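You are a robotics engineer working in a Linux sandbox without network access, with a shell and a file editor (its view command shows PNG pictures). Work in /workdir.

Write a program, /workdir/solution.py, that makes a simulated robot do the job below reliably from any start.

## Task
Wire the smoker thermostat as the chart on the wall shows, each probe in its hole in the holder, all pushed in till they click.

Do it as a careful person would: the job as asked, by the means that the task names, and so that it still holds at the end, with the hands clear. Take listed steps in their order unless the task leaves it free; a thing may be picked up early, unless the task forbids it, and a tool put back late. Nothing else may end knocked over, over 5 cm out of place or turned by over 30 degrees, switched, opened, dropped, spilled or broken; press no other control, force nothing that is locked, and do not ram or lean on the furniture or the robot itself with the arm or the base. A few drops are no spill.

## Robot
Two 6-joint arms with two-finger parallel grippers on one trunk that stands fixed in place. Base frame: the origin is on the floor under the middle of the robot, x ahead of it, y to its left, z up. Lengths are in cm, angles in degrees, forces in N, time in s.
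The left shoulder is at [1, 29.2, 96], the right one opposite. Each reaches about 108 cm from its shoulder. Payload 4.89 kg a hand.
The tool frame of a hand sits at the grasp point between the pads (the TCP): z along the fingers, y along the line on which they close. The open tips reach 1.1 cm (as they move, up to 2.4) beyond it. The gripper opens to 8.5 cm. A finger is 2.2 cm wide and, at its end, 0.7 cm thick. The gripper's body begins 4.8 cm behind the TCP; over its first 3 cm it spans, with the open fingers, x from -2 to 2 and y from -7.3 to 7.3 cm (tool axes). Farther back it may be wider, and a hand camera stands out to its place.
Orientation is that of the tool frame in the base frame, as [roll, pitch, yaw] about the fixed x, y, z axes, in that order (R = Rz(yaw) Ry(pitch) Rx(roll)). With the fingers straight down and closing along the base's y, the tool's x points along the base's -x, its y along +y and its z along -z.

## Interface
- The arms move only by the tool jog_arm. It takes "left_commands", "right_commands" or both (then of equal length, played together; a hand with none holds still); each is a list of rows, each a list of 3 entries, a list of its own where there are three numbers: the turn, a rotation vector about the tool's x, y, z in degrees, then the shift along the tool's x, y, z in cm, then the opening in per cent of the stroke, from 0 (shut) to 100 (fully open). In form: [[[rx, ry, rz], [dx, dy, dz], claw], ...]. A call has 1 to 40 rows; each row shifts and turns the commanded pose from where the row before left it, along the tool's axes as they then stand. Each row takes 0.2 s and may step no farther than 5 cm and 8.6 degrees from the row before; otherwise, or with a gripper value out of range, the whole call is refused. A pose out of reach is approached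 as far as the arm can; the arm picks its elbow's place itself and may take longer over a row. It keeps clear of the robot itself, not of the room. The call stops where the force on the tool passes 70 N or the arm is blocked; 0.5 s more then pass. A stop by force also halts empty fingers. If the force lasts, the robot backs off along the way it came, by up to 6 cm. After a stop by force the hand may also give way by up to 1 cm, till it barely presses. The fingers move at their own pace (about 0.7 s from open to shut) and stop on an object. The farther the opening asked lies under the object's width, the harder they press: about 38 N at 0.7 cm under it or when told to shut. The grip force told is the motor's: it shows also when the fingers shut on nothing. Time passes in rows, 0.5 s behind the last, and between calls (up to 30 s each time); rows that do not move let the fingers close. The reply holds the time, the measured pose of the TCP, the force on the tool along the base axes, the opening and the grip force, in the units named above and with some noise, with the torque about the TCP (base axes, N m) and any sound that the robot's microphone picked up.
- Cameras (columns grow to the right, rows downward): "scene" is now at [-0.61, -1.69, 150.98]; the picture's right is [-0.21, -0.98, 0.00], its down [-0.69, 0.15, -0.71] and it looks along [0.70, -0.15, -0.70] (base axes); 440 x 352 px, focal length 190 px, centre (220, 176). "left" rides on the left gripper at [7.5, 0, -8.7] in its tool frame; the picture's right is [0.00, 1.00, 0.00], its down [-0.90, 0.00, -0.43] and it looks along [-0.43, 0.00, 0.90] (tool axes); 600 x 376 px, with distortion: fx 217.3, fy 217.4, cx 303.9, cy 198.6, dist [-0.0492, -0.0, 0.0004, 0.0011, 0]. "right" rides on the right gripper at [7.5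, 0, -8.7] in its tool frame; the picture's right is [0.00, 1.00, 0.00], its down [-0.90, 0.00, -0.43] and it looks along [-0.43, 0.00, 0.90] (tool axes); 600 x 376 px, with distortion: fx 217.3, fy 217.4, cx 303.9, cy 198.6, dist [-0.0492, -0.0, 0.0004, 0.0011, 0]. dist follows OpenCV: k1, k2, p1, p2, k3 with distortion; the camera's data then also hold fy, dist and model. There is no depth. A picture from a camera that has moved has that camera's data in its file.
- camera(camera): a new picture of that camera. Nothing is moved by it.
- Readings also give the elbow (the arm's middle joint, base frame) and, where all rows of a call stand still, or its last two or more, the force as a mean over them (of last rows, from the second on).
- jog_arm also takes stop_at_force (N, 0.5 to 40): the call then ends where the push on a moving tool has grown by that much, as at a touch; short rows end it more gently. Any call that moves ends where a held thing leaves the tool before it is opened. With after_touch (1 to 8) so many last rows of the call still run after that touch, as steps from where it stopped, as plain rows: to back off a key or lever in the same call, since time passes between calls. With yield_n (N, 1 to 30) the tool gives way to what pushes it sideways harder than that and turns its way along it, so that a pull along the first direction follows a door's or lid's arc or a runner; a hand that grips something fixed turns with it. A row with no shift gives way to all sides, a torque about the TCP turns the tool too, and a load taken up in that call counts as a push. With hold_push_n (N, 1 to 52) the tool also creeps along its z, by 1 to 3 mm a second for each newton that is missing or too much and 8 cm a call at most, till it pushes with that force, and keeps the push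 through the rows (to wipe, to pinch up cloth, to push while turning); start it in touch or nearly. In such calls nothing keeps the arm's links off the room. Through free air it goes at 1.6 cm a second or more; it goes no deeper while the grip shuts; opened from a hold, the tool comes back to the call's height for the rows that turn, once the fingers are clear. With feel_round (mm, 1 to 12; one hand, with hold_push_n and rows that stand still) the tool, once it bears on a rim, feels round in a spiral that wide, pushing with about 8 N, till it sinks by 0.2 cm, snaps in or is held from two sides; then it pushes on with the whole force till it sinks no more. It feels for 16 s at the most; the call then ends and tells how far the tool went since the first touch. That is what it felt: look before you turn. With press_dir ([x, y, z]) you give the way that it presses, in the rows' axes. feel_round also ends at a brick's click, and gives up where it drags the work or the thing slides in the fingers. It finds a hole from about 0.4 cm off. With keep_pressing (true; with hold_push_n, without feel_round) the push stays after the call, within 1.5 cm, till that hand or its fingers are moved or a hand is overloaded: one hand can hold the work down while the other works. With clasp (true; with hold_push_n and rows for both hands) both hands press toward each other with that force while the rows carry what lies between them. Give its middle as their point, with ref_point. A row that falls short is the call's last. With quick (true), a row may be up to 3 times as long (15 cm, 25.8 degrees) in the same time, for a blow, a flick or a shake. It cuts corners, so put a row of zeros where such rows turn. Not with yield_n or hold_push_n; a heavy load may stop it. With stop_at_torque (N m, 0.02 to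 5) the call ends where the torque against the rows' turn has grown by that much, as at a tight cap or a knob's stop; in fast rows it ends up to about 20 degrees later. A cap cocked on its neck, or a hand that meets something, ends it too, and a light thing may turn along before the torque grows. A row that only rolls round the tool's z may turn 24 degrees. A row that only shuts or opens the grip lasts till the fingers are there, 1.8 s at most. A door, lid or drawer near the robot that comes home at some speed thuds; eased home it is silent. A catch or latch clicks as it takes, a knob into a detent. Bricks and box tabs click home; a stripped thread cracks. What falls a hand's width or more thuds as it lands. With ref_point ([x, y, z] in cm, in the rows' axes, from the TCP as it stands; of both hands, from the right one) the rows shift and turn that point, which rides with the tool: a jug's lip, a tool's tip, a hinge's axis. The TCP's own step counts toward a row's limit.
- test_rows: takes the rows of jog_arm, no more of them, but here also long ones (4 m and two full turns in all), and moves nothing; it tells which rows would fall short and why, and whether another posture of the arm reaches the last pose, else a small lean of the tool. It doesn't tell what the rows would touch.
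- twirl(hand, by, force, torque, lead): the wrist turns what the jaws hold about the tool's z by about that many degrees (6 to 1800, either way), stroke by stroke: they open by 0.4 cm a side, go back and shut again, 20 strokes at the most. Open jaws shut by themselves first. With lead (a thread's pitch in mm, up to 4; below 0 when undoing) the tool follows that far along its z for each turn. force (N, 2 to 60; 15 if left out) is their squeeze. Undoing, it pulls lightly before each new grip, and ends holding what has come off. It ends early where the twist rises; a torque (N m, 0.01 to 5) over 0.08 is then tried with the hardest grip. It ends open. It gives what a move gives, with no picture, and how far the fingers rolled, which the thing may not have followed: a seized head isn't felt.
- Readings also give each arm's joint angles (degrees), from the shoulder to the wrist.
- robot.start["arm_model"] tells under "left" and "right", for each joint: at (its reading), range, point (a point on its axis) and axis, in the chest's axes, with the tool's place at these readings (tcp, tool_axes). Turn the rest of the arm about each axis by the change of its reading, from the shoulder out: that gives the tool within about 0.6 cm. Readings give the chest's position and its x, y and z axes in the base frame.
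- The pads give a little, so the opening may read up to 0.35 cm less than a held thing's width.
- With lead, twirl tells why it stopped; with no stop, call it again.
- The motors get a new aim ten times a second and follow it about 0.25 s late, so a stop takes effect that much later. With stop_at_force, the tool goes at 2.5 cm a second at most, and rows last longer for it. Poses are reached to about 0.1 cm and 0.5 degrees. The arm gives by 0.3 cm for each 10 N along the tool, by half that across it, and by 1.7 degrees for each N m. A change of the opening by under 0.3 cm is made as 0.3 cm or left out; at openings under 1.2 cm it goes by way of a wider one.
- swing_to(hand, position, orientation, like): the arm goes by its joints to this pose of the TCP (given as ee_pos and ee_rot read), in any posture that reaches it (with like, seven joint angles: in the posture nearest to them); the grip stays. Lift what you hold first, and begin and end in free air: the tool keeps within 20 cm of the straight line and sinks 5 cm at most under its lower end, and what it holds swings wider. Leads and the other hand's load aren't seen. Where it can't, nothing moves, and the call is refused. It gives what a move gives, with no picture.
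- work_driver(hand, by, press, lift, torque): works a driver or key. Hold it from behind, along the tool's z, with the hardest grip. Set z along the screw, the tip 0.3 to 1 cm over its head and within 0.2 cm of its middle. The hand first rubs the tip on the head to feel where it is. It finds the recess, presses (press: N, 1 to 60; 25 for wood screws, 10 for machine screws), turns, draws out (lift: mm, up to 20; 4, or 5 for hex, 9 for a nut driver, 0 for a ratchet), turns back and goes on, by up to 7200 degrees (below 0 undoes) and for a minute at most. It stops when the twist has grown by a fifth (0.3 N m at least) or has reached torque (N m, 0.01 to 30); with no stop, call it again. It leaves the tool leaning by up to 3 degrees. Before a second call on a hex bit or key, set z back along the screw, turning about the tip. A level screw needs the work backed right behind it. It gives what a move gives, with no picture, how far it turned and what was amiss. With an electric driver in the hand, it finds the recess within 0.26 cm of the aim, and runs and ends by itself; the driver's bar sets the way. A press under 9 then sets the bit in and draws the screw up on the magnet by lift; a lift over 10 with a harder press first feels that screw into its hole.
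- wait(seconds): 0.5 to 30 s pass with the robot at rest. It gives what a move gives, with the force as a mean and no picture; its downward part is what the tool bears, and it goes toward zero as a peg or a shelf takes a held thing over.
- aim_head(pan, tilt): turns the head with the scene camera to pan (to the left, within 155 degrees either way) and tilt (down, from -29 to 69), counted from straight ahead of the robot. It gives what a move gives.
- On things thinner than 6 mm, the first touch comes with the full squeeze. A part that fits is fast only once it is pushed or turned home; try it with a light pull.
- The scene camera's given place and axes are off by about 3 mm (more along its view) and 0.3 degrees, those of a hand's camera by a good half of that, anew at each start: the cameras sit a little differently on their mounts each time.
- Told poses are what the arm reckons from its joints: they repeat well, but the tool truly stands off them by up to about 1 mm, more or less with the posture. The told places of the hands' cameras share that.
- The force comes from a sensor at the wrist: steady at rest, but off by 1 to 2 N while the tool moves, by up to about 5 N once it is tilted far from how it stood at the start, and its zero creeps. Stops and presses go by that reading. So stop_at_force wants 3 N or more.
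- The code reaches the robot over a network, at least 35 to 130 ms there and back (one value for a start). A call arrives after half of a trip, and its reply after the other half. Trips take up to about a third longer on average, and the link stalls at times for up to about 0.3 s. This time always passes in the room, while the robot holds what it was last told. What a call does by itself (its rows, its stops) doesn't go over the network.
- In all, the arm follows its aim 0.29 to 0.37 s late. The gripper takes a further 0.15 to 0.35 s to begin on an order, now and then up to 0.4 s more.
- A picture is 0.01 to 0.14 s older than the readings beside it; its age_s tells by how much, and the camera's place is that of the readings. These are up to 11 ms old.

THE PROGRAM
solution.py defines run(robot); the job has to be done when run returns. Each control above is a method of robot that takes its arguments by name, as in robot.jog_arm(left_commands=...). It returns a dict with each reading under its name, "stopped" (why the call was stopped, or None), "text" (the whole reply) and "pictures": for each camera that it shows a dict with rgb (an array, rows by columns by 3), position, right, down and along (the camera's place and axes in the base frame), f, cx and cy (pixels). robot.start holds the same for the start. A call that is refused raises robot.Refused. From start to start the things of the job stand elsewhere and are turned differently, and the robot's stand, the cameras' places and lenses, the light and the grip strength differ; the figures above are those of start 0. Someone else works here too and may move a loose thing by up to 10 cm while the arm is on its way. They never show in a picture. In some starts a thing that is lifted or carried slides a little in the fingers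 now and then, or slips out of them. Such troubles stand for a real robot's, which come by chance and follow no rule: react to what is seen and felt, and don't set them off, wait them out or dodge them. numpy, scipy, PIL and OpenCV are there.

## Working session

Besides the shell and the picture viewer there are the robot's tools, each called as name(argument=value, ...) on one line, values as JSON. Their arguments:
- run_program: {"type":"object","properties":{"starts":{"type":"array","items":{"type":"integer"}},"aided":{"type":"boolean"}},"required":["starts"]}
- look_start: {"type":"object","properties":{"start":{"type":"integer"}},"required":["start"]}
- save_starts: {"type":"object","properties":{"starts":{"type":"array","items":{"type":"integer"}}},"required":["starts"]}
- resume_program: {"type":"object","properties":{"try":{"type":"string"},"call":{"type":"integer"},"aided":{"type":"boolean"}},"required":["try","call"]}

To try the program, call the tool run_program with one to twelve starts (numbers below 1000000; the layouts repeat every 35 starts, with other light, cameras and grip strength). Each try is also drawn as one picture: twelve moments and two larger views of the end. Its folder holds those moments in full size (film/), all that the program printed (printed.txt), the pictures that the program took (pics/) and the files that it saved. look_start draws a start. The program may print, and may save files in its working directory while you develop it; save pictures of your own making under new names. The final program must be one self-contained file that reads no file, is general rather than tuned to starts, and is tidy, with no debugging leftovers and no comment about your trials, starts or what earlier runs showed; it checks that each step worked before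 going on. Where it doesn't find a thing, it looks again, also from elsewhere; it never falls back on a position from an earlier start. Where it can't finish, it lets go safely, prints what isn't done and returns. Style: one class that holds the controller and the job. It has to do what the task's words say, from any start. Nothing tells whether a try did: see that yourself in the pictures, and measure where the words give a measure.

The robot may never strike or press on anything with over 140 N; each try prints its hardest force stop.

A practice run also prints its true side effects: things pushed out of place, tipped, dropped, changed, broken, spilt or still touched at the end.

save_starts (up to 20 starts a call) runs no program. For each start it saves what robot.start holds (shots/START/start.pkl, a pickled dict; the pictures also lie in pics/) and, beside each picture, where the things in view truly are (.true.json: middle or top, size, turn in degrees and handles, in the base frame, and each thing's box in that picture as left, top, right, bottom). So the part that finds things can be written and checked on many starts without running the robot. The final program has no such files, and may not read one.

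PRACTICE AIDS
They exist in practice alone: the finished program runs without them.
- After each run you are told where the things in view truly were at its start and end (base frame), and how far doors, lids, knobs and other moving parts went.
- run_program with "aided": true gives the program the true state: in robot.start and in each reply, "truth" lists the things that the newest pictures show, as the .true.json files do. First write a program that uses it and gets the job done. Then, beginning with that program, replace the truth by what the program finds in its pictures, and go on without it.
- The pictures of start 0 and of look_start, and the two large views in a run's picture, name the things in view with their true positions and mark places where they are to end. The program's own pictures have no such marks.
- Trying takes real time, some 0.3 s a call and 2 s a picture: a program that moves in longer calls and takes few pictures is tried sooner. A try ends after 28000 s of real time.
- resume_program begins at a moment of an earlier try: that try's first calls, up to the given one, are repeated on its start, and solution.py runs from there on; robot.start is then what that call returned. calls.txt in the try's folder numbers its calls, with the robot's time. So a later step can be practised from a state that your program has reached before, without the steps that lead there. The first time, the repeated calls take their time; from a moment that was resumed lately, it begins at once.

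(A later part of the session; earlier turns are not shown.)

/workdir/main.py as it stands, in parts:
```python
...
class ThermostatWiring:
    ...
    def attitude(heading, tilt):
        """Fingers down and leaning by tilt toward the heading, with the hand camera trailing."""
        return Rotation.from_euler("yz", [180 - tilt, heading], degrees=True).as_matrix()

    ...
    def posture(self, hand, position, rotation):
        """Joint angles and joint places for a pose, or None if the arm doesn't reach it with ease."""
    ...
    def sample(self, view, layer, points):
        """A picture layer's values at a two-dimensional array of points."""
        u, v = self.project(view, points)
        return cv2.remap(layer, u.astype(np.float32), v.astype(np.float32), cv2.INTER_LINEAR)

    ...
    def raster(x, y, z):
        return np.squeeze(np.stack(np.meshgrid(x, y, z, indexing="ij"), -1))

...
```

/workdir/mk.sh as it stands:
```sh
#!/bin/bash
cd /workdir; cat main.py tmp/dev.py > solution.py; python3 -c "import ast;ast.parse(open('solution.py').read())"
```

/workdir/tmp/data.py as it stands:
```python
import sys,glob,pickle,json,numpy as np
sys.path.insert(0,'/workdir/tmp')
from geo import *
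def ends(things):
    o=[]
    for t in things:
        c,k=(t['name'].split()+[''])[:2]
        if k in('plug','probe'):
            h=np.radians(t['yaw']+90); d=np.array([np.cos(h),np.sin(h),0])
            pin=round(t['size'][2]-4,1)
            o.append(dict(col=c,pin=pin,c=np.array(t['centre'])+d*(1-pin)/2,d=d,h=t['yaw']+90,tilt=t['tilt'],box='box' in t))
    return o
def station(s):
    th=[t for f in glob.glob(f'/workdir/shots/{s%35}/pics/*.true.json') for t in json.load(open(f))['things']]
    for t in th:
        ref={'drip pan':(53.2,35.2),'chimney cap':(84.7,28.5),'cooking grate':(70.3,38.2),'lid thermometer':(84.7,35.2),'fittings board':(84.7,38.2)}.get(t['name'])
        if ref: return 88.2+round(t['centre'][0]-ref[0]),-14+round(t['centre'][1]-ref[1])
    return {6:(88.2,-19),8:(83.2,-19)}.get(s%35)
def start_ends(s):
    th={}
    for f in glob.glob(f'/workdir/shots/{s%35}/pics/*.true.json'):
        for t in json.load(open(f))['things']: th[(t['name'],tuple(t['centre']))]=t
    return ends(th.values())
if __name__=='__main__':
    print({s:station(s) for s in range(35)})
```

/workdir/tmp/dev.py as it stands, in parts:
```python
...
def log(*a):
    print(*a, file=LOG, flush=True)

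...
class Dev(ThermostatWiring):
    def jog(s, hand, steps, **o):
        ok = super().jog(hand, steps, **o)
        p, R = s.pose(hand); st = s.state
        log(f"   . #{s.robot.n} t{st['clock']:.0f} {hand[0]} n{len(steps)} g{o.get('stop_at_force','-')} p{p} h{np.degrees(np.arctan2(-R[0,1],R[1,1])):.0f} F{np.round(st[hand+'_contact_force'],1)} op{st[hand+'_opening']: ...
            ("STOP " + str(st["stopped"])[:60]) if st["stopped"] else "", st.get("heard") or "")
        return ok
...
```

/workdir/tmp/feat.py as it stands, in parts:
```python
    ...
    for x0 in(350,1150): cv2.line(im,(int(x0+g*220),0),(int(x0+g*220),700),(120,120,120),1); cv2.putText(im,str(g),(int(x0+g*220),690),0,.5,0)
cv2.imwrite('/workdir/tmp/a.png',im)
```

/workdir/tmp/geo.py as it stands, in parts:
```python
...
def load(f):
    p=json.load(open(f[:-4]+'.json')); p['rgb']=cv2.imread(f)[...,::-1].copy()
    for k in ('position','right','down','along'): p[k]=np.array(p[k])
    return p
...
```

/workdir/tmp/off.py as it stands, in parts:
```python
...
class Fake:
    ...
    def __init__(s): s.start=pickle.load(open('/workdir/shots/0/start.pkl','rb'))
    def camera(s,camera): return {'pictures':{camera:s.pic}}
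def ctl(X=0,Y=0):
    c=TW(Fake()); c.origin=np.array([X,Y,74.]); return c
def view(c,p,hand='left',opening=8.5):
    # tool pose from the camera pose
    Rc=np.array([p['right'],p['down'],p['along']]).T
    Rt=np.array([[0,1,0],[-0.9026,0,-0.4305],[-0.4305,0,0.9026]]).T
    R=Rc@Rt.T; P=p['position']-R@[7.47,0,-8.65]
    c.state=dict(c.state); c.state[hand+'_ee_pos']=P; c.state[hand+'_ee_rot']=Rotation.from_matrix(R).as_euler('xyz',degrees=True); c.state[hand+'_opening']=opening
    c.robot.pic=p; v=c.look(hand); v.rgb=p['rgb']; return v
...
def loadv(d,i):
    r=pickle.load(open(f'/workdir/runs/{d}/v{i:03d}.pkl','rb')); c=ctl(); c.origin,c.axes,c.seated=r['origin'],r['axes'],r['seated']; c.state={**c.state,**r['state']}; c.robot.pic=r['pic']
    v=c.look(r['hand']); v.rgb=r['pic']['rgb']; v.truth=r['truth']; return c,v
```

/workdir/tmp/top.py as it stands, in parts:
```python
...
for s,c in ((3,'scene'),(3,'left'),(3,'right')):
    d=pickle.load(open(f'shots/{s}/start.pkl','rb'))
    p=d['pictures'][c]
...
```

View /workdir/runs/013_start9/film.png

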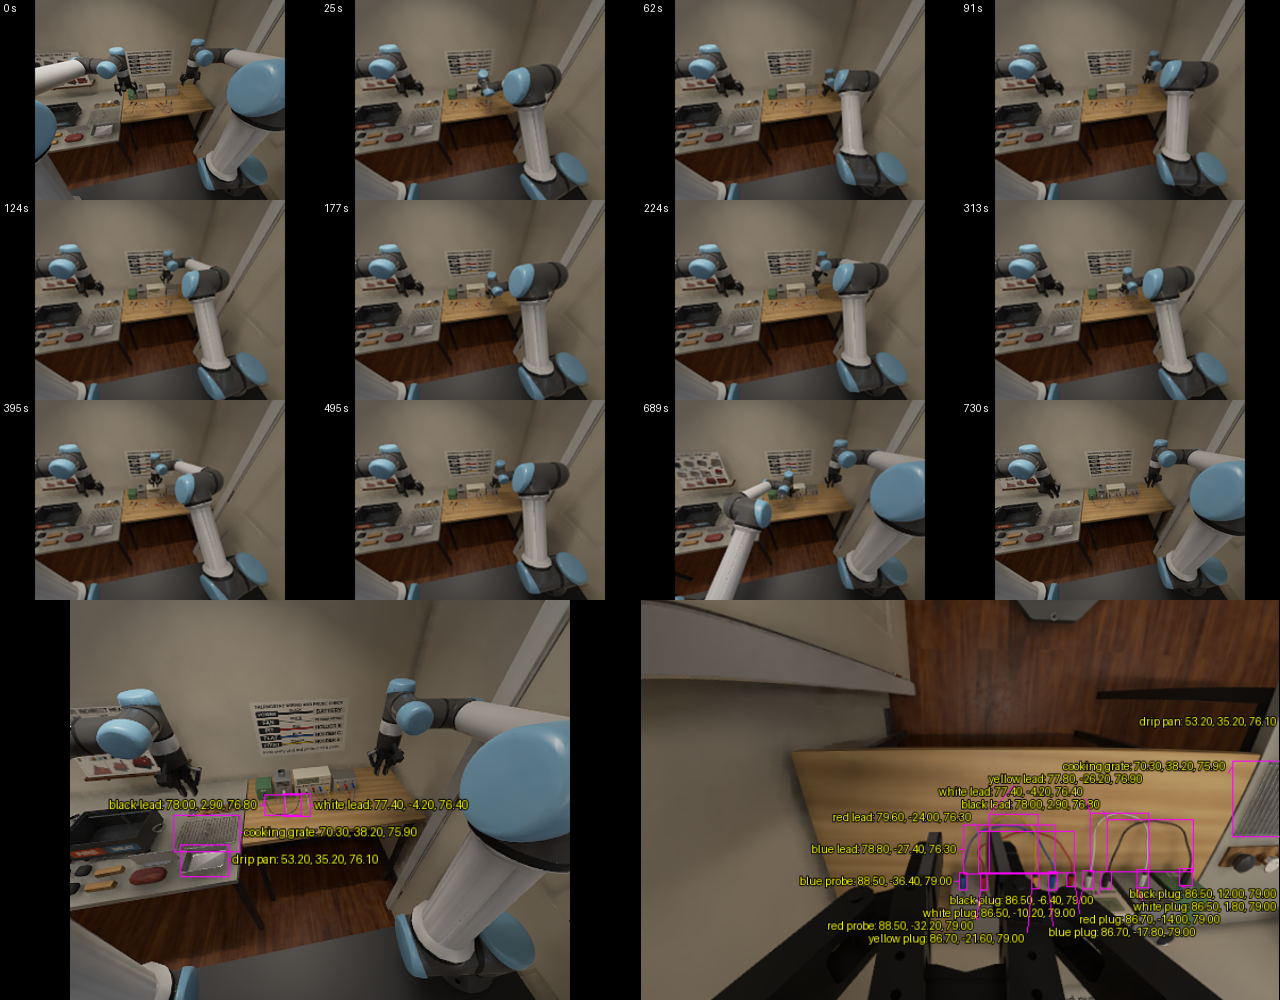

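```bash
cd /workdir; sed -i 's/str(st\["stopped"\])\[:60\]/(str(st["stopped"])[:60] if "force on the tool change" in str(st["stopped"]) else str(st["stopped"]))/' tmp/dev.py; cat > tmp/blk.py <<'E'
import sys,re,glob; sys.path[:0]=['/workdir/tmp']
from off import *
B=[];F=[]
for d in sorted(glob.glob('/workdir/runs/013*')+glob.glob('/workdir/runs/012*')):
    if d.endswith('21'): continue
    c,v=loadv(d.split('/')[-1],6)
    for l in open(d+'/log.txt'):
        m=re.match(r'   \. #(\d+) t\d+ r n\d+ g\S+ p\[(.*?)\] h(\S+)',l)
        if not m: continue
        p=np.array(m[2].split(),float); h=float(m[3])
        if p[1]>-22 or p[2]>18 or abs(h)>60: continue
        po=c.posture('right',p,c.attitude(h,15))
        if po is None: continue
        (B if 'blocked' in l else F).append((d[-7:],int(m[1]),p,h,po[1],po[0],c.origin))
print(c.arms['right'])
for b in B[::3]: print(b[0],b[1],b[2],b[3],'elbow',b[4][3],'w1',b[4][4],'w2',b[4][5],'w3',b[4][6],b[6][:2])
pickle.dump((B,F),open('/workdir/tmp/blk.pkl','wb'))
E
python3 tmp/blk.py; cat > solution.py <<'E'
def run(robot):
    import numpy as np
    s=robot.start; print(s['text'][-900:])
E
```

```text
{'at': [-5.06, -13.95, 0.0, 105.85, 91.99, 90.01, -5.04], 'range': [[-170.0, 170.0], [-95.0, 112.0], [0.0, 0.0], [2.0, 164.0], [-66.0, 273.0], [-170.0, 170.0], [-175.0, 175.0]], 'point': [[6.0, -42.0, 0.0], [7.22, -28.25, 0.0], [7.22, -28.25, 0.0], [-4.15, -40.4, 41.25], [34.88, -43.85, 39.95], [36.0, -31.2, 39.95], [45.98, -32.09, 29.97]], 'axis': [[0.0, 0.0, 1.0], [0.0882, 0.9961, 0.0], [0.0, 0.0, 0.0], [0.0882, 0.9961, 0.0], [-0.0882, -0.9961, 0.0], [-0.9961, 0.0882, -0.0016], [0.0016, -0.0003, -1.0]], 'slides': [False, False, False, False, False, False, False], 'tcp': [46.0, -32.09, 15.76], 'tool_axes': [[-1.0, 0.0003, -0.0016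], [0.0003, 1.0, -0.0003], [0.0016, -0.0003, -1.0]]}
_start0 36 [ -9.76 -31.4   10.83] -4.0 elbow [-57.96 -33.36  56.45] w1 [-28.53 -40.87  31.66] w2 [-25.39 -28.56  31.66] w3 [-13.43 -31.14  24.56] [ 88.22 -13.88]
_start0 56 [-12.13 -27.63  11.07] -4.0 elbow [-59.37 -31.82  57.61] w1 [-30.38 -37.71  31.88] w2 [-27.85 -25.26  31.88] w3 [-15.8  -27.37  24.8 ] [ 88.22 -13.88]
_start0 96 [-11.87 -27.4    6.2 ] 0.0 elbow [-56.54 -32.46  55.54] w1 [-30.18 -37.88  27.04] w2 [-27.62 -25.44  27.04] w3 [-15.55 -27.4   19.93] [ 88.22 -13.88]
start12 54 [-11.77 -24.26   9.08] 33.0 elbow [-55.98 -31.83  58.85] w1 [-29.45 -37.87  30.62] w2 [-26.63 -25.49  30.62] w3 [-14.87 -26.27  22.8 ] [ 82.83 -14.18]
start15 53 [-11.28 -30.37  16.56] -12.0 elbow [-61.53 -31.8   59.02] w1 [-29.71 -39.23  37.35] w2 [-26.82 -26.86  37.35] w3 [-14.88 -29.61  30.29] [ 87.99 -14.06]
start17 36 [-12.1  -29.6   12.27] 1.0 elbow [-58.83 -28.55  59.94] w1 [-31.89 -38.35  33.2 ] w2 [-27.55 -26.41  33.2 ] w3 [-15.84 -29.69  25.97] [ 83.11 -19.27]
start17 73 [-11.95 -28.42   5.76] 1.0 elbow [-54.6  -29.59  57.4 ] w1 [-31.57 -37.44  26.65] w2 [-27.47 -25.43  26.65] w3 [-15.7  -28.52  19.45] [ 83.11 -19.27]
_start2 33 [-13.19 -26.47  10.88] -1.0 elbow [-59.77 -31.37  58.19] w1 [-31.4  -36.95  31.71] w2 [-28.95 -24.49  31.71] w3 [-16.87 -26.41  24.61] [ 87.72 -13.96]
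_start2 90 [-11.33 -28.35  10.41] 0.0 elbow [-58.45 -32.24  57.25] w1 [-29.81 -38.63  31.26] w2 [-27.04 -26.24  31.26] w3 [-15.01 -28.35  24.14] [ 87.72 -13.96]
_start2 111 [-11.93 -28.48   3.67] 0.0 elbow [-55.01 -33.13  54.58] w1 [-30.46 -38.71  24.52] w2 [-27.64 -26.32  24.52] w3 [-15.62 -28.48  17.4 ] [ 87.72 -13.96]
start23 38 [-13.79 -28.44  13.77] 1.0 elbow [-59.45 -30.8   62.43] w1 [-32.78 -38.19  34.66] w2 [-29.39 -25.96  34.66] w3 [-17.46 -28.51  27.5 ] [ 78.29 -13.93]
start23 56 [-10.91 -28.66  12.12] 1.0 elbow [-56.2  -31.55  61.18] w1 [-29.88 -38.6   32.99] w2 [-26.6  -26.33  32.99] w3 [-14.65 -28.8   25.84] [ 78.29 -13.93]
start23 89 [-10.69 -29.04  10.9 ] 0.0 elbow [-55.19 -31.89  60.72] w1 [-29.7  -38.82  31.75] w2 [-26.37 -26.57  31.75] w3 [-14.43 -29.11  24.61] [ 78.29 -13.93]
start23 112 [-13.5  -27.43  14.26] 1.0 elbow [-59.52 -30.5   62.47] w1 [-32.29 -37.45  35.14] w2 [-29.14 -25.14  35.14] w3 [-17.17 -27.5   27.99] [ 78.29 -13.93]
_start7 73 [-12.   -27.38   6.53] 0.0 elbow [-54.44 -32.28  57.96] w1 [-30.53 -37.66  27.36] w2 [-27.74 -25.27  27.36] w3 [-15.71 -27.41  20.24] [ 82.69 -13.89]
_start8 37 [-12.57 -29.96   5.96] 0.0 elbow [-55.06 -30.18  57.72] w1 [-32.32 -38.53  26.9 ] w2 [-27.94 -26.61  26.9 ] w3 [-16.25 -29.96  19.69] [ 82.91 -18.88]
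_start8 93 [-12.18 -29.99   5.12] 1.0 elbow [-54.32 -30.46  57.19] w1 [-31.93 -38.67  26.08] w2 [-27.55 -26.75  26.08] w3 [-15.85 -30.06  18.85] [ 82.91 -18.88]
_start9 48 [-11.3  -30.37  16.68] -12.0 elbow [-61.61 -31.83  59.03] w1 [-29.72 -39.24  37.47] w2 [-26.84 -26.87  37.47] w3 [-14.9  -29.61  30.41] [ 88.09 -14.06]
```

resume_program(try="013_start7", call=33)

```text
start 7: the program ran to its end; ended at 65 s after 0 calls; force stops 0; side effects: th yellow b is still touched; picture: runs/014_start7/film.png
truly, at the start (base frame, cm): black lead middle [63.3, 14.5, 74.3]; black plug middle [73.1, 15.2, 74.7], turned -101.0 degrees; black plug middle [72.1, 10.1, 74.7], turned -101.0 degrees; white lead middle [60.0, 4.3, 74.2]; white plug middle [69.8, 4.0, 74.7], turned -107.0 degrees; white plug middle [68.3, -1.0, 74.7], turned -107.0 degrees; red lead middle [65.1, -14.8, 74.3]; red plug middle [75.3, -13.0, 74.7], turned -94.0 degrees; red probe middle [75.3, -18.2, 74.7], turned -94.0 degrees; blue lead middle [64.9, -24.2, 74.3]; blue plug middle [75.7, -24.0, 74.7], turned -99.0 degrees; blue probe middle [73.9, -29.0, 74.7], turned -103.0 degrees; yellow lead middle [65.2, -34.0, 74.3]; yellow plug middle [75.1, -37.6, 74.7], turned -117.0 degrees; yellow probe middle [72.3, -41.7, 74.7], turned -125.0 degrees; drip pan middle [48.2, 35.2, 76.1], turned 0.0 degrees
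truly, at the end (base frame, cm): black lead middle [63.3, 14.5, 74.3]; black plug middle [73.1, 15.2, 74.7], turned -101.0 degrees; black plug middle [72.1, 10.1, 74.7], turned -101.0 degrees; white lead middle [60.0, 4.3, 74.2]; white plug middle [69.8, 4.0, 74.7], turned -107.0 degrees; white plug middle [68.3, -1.0, 74.7], turned -107.0 degrees; red lead middle [65.1, -14.8, 74.3]; red plug middle [75.3, -13.0, 74.7], turned -94.0 degrees; red probe middle [75.3, -18.2, 74.7], turned -94.0 degrees; blue lead middle [64.9, -24.2, 74.3]; blue plug middle [75.7, -24.0, 74.7], turned -99.0 degrees; blue probe middle [73.9, -29.0, 74.7], turned -103.0 degrees; yellow lead middle [64.0, -38.4, 77.5]; yellow plug middle [75.1, -37.6, 74.7], turned -100.0 degrees; yellow probe middle [72.8, -40.8, 82.9], turned -90.0 degrees; drip pan middle [48.2, 35.2, 76.1], turned 0.0 degrees
-0.1, -0.08, 0.0]
left_opening: 8.51
left_grasp_force: 0.1
left_joint angles: [-3.9, -1.2, 0.0, 101.8, 100.7, 89.9, -3.7]
left_elbow: [5.21, 41.2, 138.51]
right_ee_pos: [69.58, -40.82, 84.95]
right_ee_rot: [-179.9, 14.9, 180.0]
right_contact_force: [-0.1, 0.2, -1.2]
right_ft_torque: [-0.03, -0.1, -0.03]
right_opening: 1.41
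right_grasp_force: 37.1
right_joint angles: [-12.3, 26.4, 0.0, 109.7, 150.8, 87.0, -11.9]
right_elbow: [24.61, -45.31, 134.09]
right joints allow a turn about the tool's z of: [180.0, -160.0]
the right forearm leant on something, up to 77 N
chest position: [0.0, -0.01, 96.0]
chest axes: [[1.0, -0.0001, -0.0001], [0.0001, 1.0, 0.0], [0.0001, 0.0, 1.0]]
head pan, tilt: [-14.4, 45.9]
hardest press of base, trunk or arm so far: 76 N
stops so far: 1
stopped in row 10 (right hand): the arm was blocked (forearm on something outside); the commanded pose is now the measured one
```

```bash
cd /workdir; ./mk.sh; python3 - <<'E'
import sys; sys.path[:0]=['/workdir/tmp']
from off import *
import cv2
ims=[]
for s in (0,11):
    st=pickle.load(open(f'shots/{s}/start.pkl','rb')); X,Y=station(s); c=ctl(X,Y)
    v=view(c,st['pictures']['right'],'right'); print(v.eye)
    P=c.raster(np.arange(20,-110,-1/5),np.arange(0,-90,-1/5),-74.0)
    im=c.sample(v,v.rgb[...,::-1].copy(),P); im=np.clip(im*(190/np.percentile(im,95)),0,255).astype(np.uint8)
    for g in range(0,-90,-10): cv2.line(im,(-g*5,0),(-g*5,650),(0,255,255),1); cv2.putText(im,str(g),(-g*5,12),0,.4,(0,255,0))
    for g in range(20,-110,-10): cv2.line(im,(0,(20-g)*5),(450,(20-g)*5),(0,255,255),1); cv2.putText(im,str(g),(0,(20-g)*5),0,.4,(0,255,0))
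    ims.append(im)
raw=cv2.resize(np.clip(v.rgb[::-1,::-1,::-1]*1.5,0,255).astype(np.uint8)[:,200:],None,fx=650/376,fy=650/376)
cv2.imwrite('tmp/a.png',np.hstack(ims+[raw]))
E
```

```text
[-49.65 -17.92  46.42]
[-50.56 -20.    48.91]
```

View /workdir/tmp/a.png

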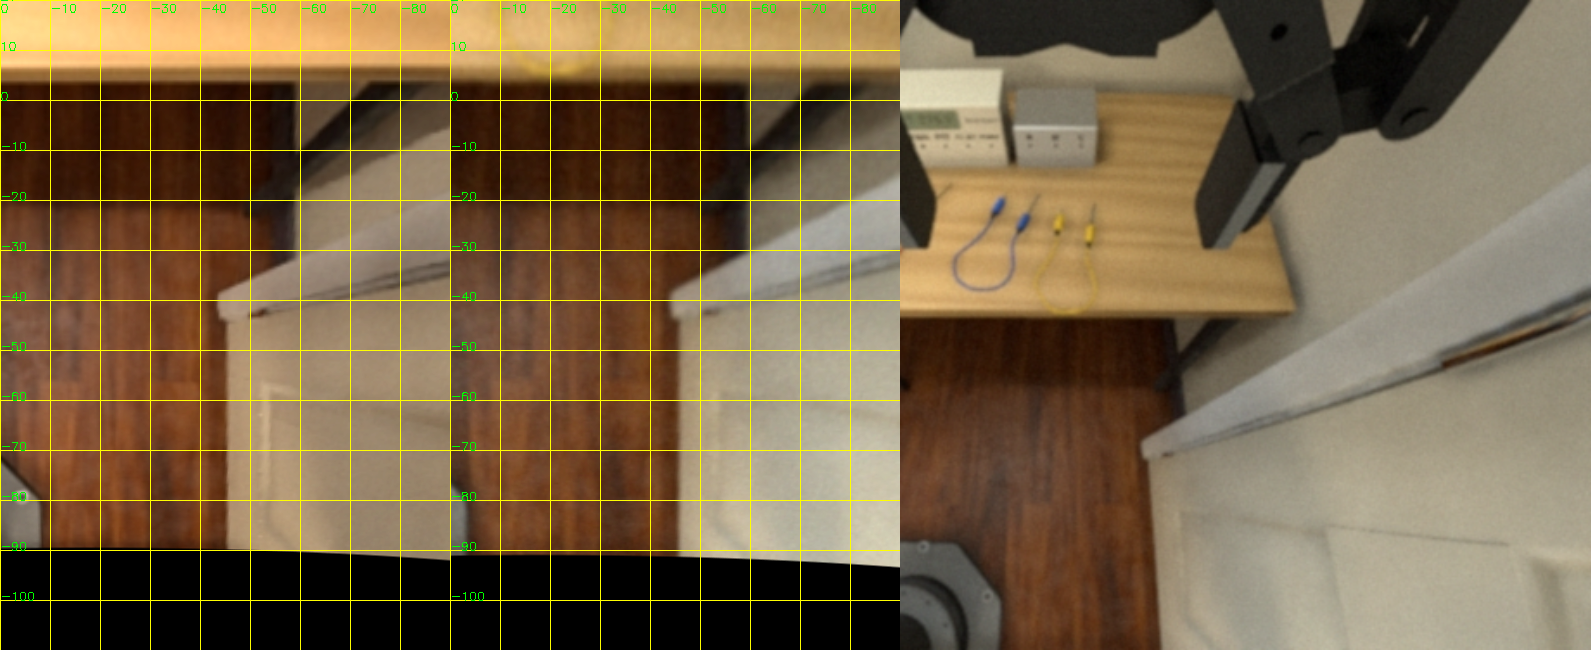

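```bash
cd /workdir; python3 - <<'E'
import pickle,numpy as np,cv2
np.set_printoptions(precision=1,suppress=True,linewidth=200)
B,F=pickle.load(open('tmp/blk.pkl','rb'))
def seg(b): return b[4][3],b[4][4]
def dist(L,o):
    a=np.array([seg(b)[0] for b in L]); e=np.array([seg(b)[1] for b in L]); k=len(o)
    a,e=a[:,:k],e[:,:k]; t=np.clip(((o-a)*(e-a)).sum(1)/((e-a)**2).sum(1),0,1); return np.linalg.norm(a+t[:,None]*(e-a)-o,axis=1)
res=[]
for x in np.arange(-70,-20,1.):
  for y in np.arange(-50,-36,1.):
    for z in [None,*np.arange(20,70,2.)]:
        o=np.array([x,y] if z is None else [x,y,z]); d=dist(B,o)
        if 3<d.mean()<12: res.append((d.std(),d.mean(),o))
res.sort(key=lambda r:r[0])
for r in res[:6]+[r for r in res if len(r[2])==2][:4]: print(np.round(r[:2],2).tolist(),r[2],'free closer:',(dist(F,r[2])<r[1]-0.5).sum(),len(F),len(B))
im=np.full((700,1400,3),255,np.uint8)
for L,col in((F,(0,180,0)),(B,(0,0,255))):
    for b in L:
        a,e=seg(b)
        cv2.line(im,(int(-a[1]*14-200),int(-a[0]*10)),(int(-e[1]*14-200),int(-e[0]*10)),col,1)
        cv2.circle(im,(int(700+(-b[2][1]-20)*40),int(100-b[2][0]*25)),3,col,-1)
cv2.rectangle(im,(44*14-200,385),(700,700),(0,0,0))
cv2.imwrite('tmp/a.png',im)
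E
```

```text
[0.53, 10.27] [-41. -46.  38.] free closer: 72 754 54
[0.53, 11.7] [-39. -48.  36.] free closer: 73 754 54
[0.53, 10.77] [-39. -47.  36.] free closer: 75 754 54
[0.53, 11.51] [-42. -47.  38.] free closer: 71 754 54
[0.53, 11.2] [-41. -47.  38.] free closer: 72 754 54
[0.54, 9.36] [-41. -45.  38.] free closer: 71 754 54
[0.61, 11.63] [-40. -48.] free closer: 68 754 54
[0.61, 11.37] [-39. -48.] free closer: 65 754 54
[0.61, 10.41] [-39. -47.] free closer: 65 754 54
[0.61, 9.44] [-39. -46.] free closer: 68 754 54
```

View /workdir/tmp/a.png

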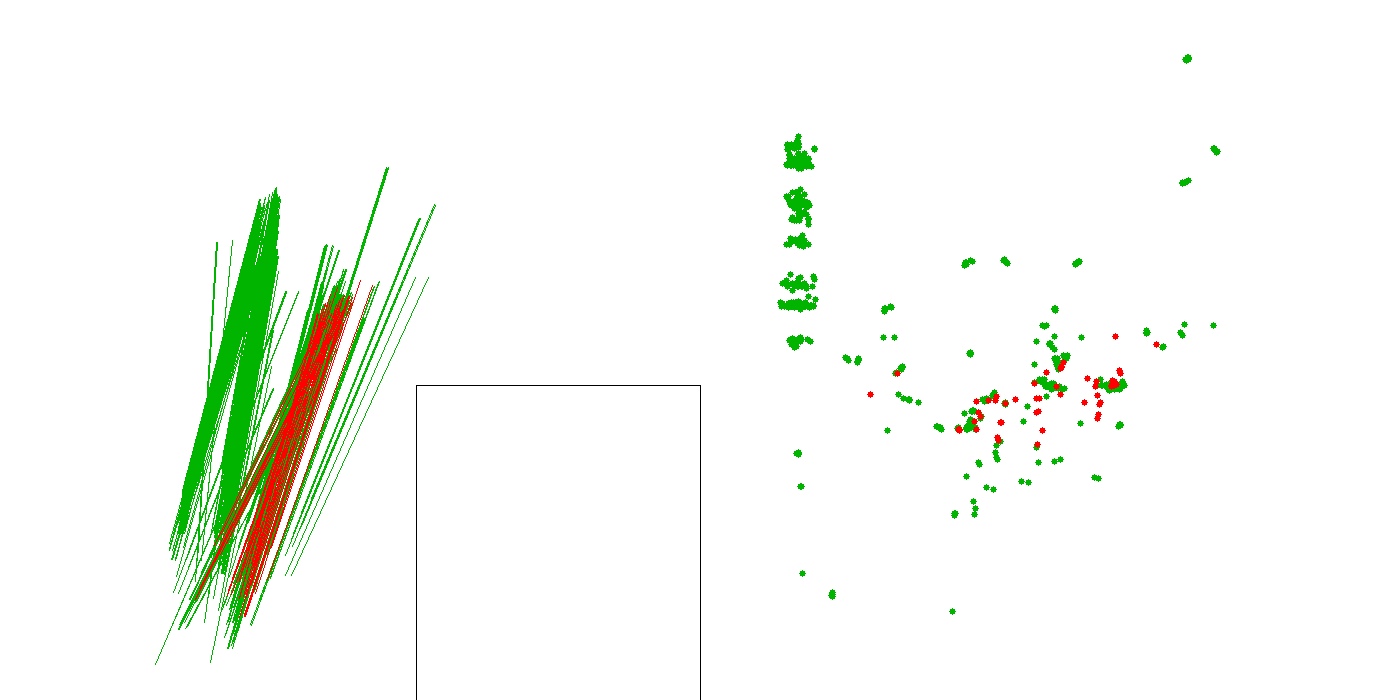

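```bash
cd /workdir; python3 - <<'E'
import pickle,numpy as np
np.set_printoptions(precision=1,suppress=True,linewidth=200)
B,F=pickle.load(open('tmp/blk.pkl','rb'))
def at(b,x=-39.5):
    a,e=b[4][3],b[4][4]; t=(x-a[0])/(e[0]-a[0]); return a+t*(e-a)
last=None
for b in sorted(F,key=lambda b:at(b)[1])[:44:2]: print(b[0],b[1],b[2],b[3],at(b),b[4][4])
print()
for b in sorted(B,key=lambda b:at(b)[1])[::4]: print(b[0],b[1],b[2],b[3],at(b),b[4][4])
E
sed -n '/> make_room/,/< put_down/p' runs/013_start9/log.txt | head -32 | cut -c1-150; python3 - <<'E'
import pickle,glob,re
for d in sorted(glob.glob('/workdir/runs/01[23]*')):
    f=sorted(glob.glob(d+'/v*.pkl'))[-1]; t=pickle.load(open(f,'rb'))['state']['text']; print(d[-12:],re.findall(r'hardest press.*|stops so far.*',t))
E
```

```text
start15 33 [ -9.  -32.8  10.8] 30.0 [-39.5 -41.   41.7] [-27.8 -44.9  32.4]
start15 25 [ -2.1 -32.9  15.4] 30.0 [-39.5 -39.7  46.2] [-20.6 -45.4  37. ]
start15 32 [ -1.9 -32.9  10.8] 30.0 [-39.5 -39.7  43.9] [-20.4 -45.3  32.4]
start15 29 [ -1.9 -32.9   4.2] 30.0 [-39.5 -39.7  40.6] [-20.4 -45.3  25.8]
start15 31 [ -1.9 -32.8   2.5] 30.0 [-39.5 -39.6  39.8] [-20.4 -45.3  24.1]
_start9 26 [ -3.3 -32.2   9.6] 25.0 [-39.5 -39.3  43. ] [-21.9 -44.3  31. ]
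_start9 29 [ -3.3 -32.1   4.2] 25.0 [-39.5 -39.2  40.3] [-21.9 -44.2  25.6]
_start9 28 [ -3.3 -32.    8. ] 25.0 [-39.5 -39.2  42.2] [-21.9 -44.2  29.4]
_start0 76 [ -9.3 -32.   11. ] -4.0 [-39.5 -38.4  41.2] [-28.1 -41.4  31.8]
_start9 34 [-13.  -30.5  10.8] -0.0 [-39.5 -38.3  38.8] [-31.9 -40.3  31.7]
_start9 37 [-13.  -30.5   2.5] -0.0 [-39.5 -38.3  33.5] [-31.9 -40.3  23.4]
_start9 36 [-13.  -30.5   2.5] -0.0 [-39.5 -38.3  33.5] [-31.9 -40.3  23.4]
start15 38 [-13.  -30.5  15.5] 0.0 [-39.5 -38.3  42.1] [-31.9 -40.3  36.4]
start15 37 [-13.  -30.5   2.6] 0.0 [-39.5 -38.3  33.6] [-31.9 -40.3  23.5]
_start0 38 [ -9.9 -31.6   2.8] -4.0 [-39.5 -38.2  36.2] [-28.7 -41.   23.6]
_start0 37 [ -9.9 -31.6   4.4] -4.0 [-39.5 -38.2  37.1] [-28.7 -41.   25.3]
_start0 76 [-11.6 -29.1   2.9] 0.0 [-39.5 -37.1  35.2] [-30.2 -39.2  23.7]
_start0 93 [-11.5 -29.    4.3] -0.0 [-39.5 -37.   36.1] [-30.1 -39.2  25.1]
_start0 95 [-11.5 -29.    2.7] -0.0 [-39.5 -37.   35.2] [-30.1 -39.2  23.6]
_start0 68 [  1.6 -32.2  15.4] -4.0 [-39.5 -36.9  45.9] [-16.9 -42.   36.2]
start12 46 [-12.1 -25.4   4.2] 43.0 [-39.5 -36.9  39.2] [-29.5 -39.5  26.2]
_start0 73 [  1.6 -32.2   2.7] -4.0 [-39.5 -36.9  40. ] [-16.9 -42.   23.6]

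_start0 36 [ -9.8 -31.4  10.8] -4.0 [-39.5 -38.1  40.9] [-28.5 -40.9  31.7]
_start9 48 [-11.3 -30.4  16.7] -12.0 [-39.5 -37.   44.1] [-29.7 -39.2  37.5]
start15 48 [-11.2 -30.3  16.6] -12.0 [-39.5 -36.9  44.1] [-29.6 -39.2  37.4]
start23 54 [-11.2 -29.9  10.8] 0.0 [-39.5 -36.7  42.3] [-30.4 -39.4  31.7]
start23 38 [-13.8 -28.4  13.8] 1.0 [-39.5 -36.3  41.7] [-32.8 -38.2  34.7]
start23 89 [-10.7 -29.   10.9] 0.0 [-39.5 -36.2  42.9] [-29.7 -38.8  31.8]
start23 56 [-10.9 -28.7  12.1] 1.0 [-39.5 -36.   43.3] [-29.9 -38.6  33. ]
_start8 93 [-12.2 -30.    5.1] 1.0 [-39.5 -35.9  36.6] [-31.9 -38.7  26.1]
_start0 78 [-12.5 -27.    7.5] 1.0 [-39.5 -35.8  37.5] [-30.8 -37.6  28.4]
_start0 110 [-12.7 -27.   10.9] -2.0 [-39.5 -35.6  39.6] [-30.9 -37.4  31.8]
start17 34 [-11.4 -29.9  10.6] 1.0 [-39.5 -35.6  40.2] [-31.2 -38.6  31.5]
start23 93 [-12.9 -27.5  12.6] 1.0 [-39.5 -35.6  42. ] [-31.7 -37.6  33.5]
_start2 67 [-13.2 -26.5  11. ] 0.0 [-39.5 -35.4  39.3] [-31.4 -37.1  31.8]
start17 54 [-11.5 -28.9   4.3] 0.0 [-39.5 -34.9  37. ] [-31.1 -37.8  25.2]
> make_room #18 yellow
> search #18 yellow 2
   . #19 t38 r n2 g6.0 p[-11.5  -15.99  15.48] h-0 F[0.9 0.4 0.2] op8.53  
   . #20 t40 r n4 g- p[-11.94 -10.8   21.02] h-0 F[-0.4 -0.1  0.2] op8.53  
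  look v005 #21 right [-11.94 -10.8   21.02]
  found end[yellow [ -4.25 -26.7    0.68] h25 p0 m0.99 pin0.00] true pin1.4 err[-0.13 -0.28 -0.02] dh-2 tilt90
  found end[yellow [ -3.27 -32.     0.68] h23 p0 m0.97 pin0.21] true pin5.0 err[-0.14 -0.36 -0.02] dh-4 tilt90
< search #21 (view, (end[yellow [ -4.25 -26.7    0.68] h25 p0 m0.99 pin0.00], end[yellow [ -3.27 -32.     0.68] h23 p0 m0.97 pin0.21]))
< plan #21 grip[right yellow->HOLDER A at [ -3.5  -32.1    0.68] h-17 skew-40 t15 en0.0 cov? flip0 behind0.0 op4.2 direct0 cost23.1]
   . #22 t46 r n13 g- p[ -5.   -23.77  20.  ] h90 F[0.2 0.2 0.4] op8.53  
  look v006 #23 right [ -5.   -23.77  20.  ]
  found end[yellow [ -3.01 -32.06   0.68] h25 p0 m0.96 pin0.19] true pin5.0 err[ 0.12 -0.41 -0.02] dh-2 tilt90
< plan #23 grip[right yellow->HOLDER A at [ -3.24 -32.16   0.68] h25 skew0 t0 en0.0 cov? flip0 behind0.0 op3.0 direct0 cost11.4]
   . #24 t49 r n1 g- p[ -4.95 -23.79  19.95] h90 F[ 0.1 -0.5  0.5] op3.00  
   . #25 t52 r n10 g- p[ -3.23 -32.21  15.46] h25 F[-0.3  0.5 -1. ] op3.00  
   . #26 t55 r n2 g5.0 p[ -3.26 -32.17   9.56] h25 F[-0.2  0.2 -0.3] op3.00  
  look v007 #27 right [ -3.26 -32.17   9.56]
  found end[yellow [ -3.12 -31.94   0.68] h26 p0 m0.96 pin0.19] true pin5.0 err[ 0.01 -0.3  -0.02] dh-1 tilt90
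< approach #27 grip[right yellow->HOLDER A at [ -3.29 -32.1    0.68] h25 skew0 t0 en0.0 covFalse flip0 behind0.0 op3.0 direct0 cost11.4]
   . #28 t57 r n1 g5.0 p[ -3.31 -32.05   8.02] h25 F[ 0.4 -0.2  0.1] op3.00  
   . #29 t59 r n2 g5.0 p[ -3.29 -32.07   4.15] h25 F[ 0.4 -0.2 -0.2] op3.00  
   . #30 t61 r n7 g5.0 p[ -3.32 -32.05   2.55] h25 F[ 0.   0.3 -0.2] op3.00  
   . #31 t62 r n1 g- p[ -3.32 -32.06   2.54] h25 F[-0.1  0.1 -0.4] op1.35  
< pick #31 True
> put_down #31 view grip[right yellow->HOLDER A at [ -3.29 -32.1    0.68] h25 skew0 t0 en0.0 covFalse flip0 behind0.0 op3.0 direct0 cost11.4] -35.0 0.
   . #32 t66 r n3 g6.0 p[ -3.31 -32.13  10.83] h25 F[ 0.6 -0.5 -0.5] op1.35  
   . #33 t70 r n2 g6.0 p[ -8.97 -32.11  10.86] h25 F[ 0.4 -0.2 -0.3] op1.35  
   . #34 t72 r n7 g6.0 p[-13.01 -30.5   10.83] h-0 F[ 0.6  0.  -0.4] op1.35  
   . #35 t76 r n3 g5.0 p[-13.06 -30.46   4.12] h-0 F[ 0.  -0.4 -0.4] op1.35  
   . #36 t77 r n6 g5.0 p[-12.98 -30.48   2.55] h-0 F[-0.1  0.  -0.4] op1.35  
   . #37 t79 r n1 g- p[-12.98 -30.49   2.55] h-0 F[ 0.   0.  -0.4] op3.05  
< put_down #37 None
s/012_start0 ['hardest press of base, trunk or arm so far: 45 N']
/012_start11 []
/012_start17 []
s/012_start2 []
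/012_start23 []
s/012_start5 []
s/013_start0 ['hardest press of base, trunk or arm so far: 75 N', 'stops so far: 8']
/013_start12 ['hardest press of base, trunk or arm so far: 73 N', 'stops so far: 2']
/013_start15 ['stops so far: 4']
/013_start17 ['hardest press of base, trunk or arm so far: 75 N', 'stops so far: 7']
s/013_start2 ['hardest press of base, trunk or arm so far: 77 N', 'stops so far: 8']
/013_start21 []
/013_start23 ['hardest press of base, trunk or arm so far: 78 N', 'stops so far: 11']
s/013_start7 ['hardest press of base, trunk or arm so far: 76 N', 'stops so far: 5']
s/013_start8 ['hardest press of base, trunk or arm so far: 78 N', 'stops so far: 5']
s/013_start9 ['stops so far: 4']
```

```bash
cd /workdir; cat > tmp/blk.py <<'E'
import sys,re,glob; sys.path[:0]=['/workdir/tmp']
from off import *
B=[];F=[]
for d in sorted(glob.glob('/workdir/runs/013*')+glob.glob('/workdir/runs/012*')):
    if d.endswith('21'): continue
    c,v=loadv(d.split('/')[-1],6); tilt=None; s=int(d.split('start')[-1]); X,Y=station(s); off=np.r_[c.origin[:2]-[X,Y],0]
    L=open(d+'/log.txt').read().split('\n')
    for k,l in enumerate(L):
        m=re.match(r'< plan .* t(\d+) en',l)
        if m: tilt=float(m[1])
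        if l.startswith('> press_again'): tilt=15
        m=re.match(r'   \. #(\d+) t\d+ r n\d+ g\S+ p\[(.*?)\] h(\S+)',l)
        if not m or tilt is None: continue
        p=np.array(m[2].split(),float); h=float(m[3])
        if p[1]>-22 or p[2]>17: continue
        po=c.posture('right',p,c.attitude(h,tilt))
        if po is None: continue
        (B if 'blocked' in l else F).append((d[-7:],int(m[1]),p,h,po[1]+off,tilt))
pickle.dump((B,F),open('/workdir/tmp/blk.pkl','wb'))
E
python3 tmp/blk.py; python3 - <<'E'
import pickle,numpy as np,cv2
B,F=pickle.load(open('/workdir/tmp/blk.pkl','rb'))
im=np.full((600,1000,3),255,np.uint8)
for L,col in((F,(0,180,0)),(B,(0,0,255))):
    for b in L:
        a,e=b[4][3][:2],b[4][4][:2]; o=np.array([-38.5,-44]); u=(a-e)/np.linalg.norm(a-e)
        s=(o-e)@u; d=abs(u[0]*(o-e)[1]-u[1]*(o-e)[0])
        cv2.circle(im,(int(100+s*35),int(600-(d-3)*55)),4 if L is B else 3,col,-1)
for g in range(0,26,5): cv2.putText(im,str(g),(100+g*35,590),0,.5,0)
for g in range(4,14): cv2.putText(im,str(g),(5,600-(g-3)*55),0,.5,0); cv2.line(im,(30,600-(g-3)*55),(1000,600-(g-3)*55),(220,220,220))
cv2.imwrite('/workdir/tmp/a.png',im)
E
```

```text
(no output)
```

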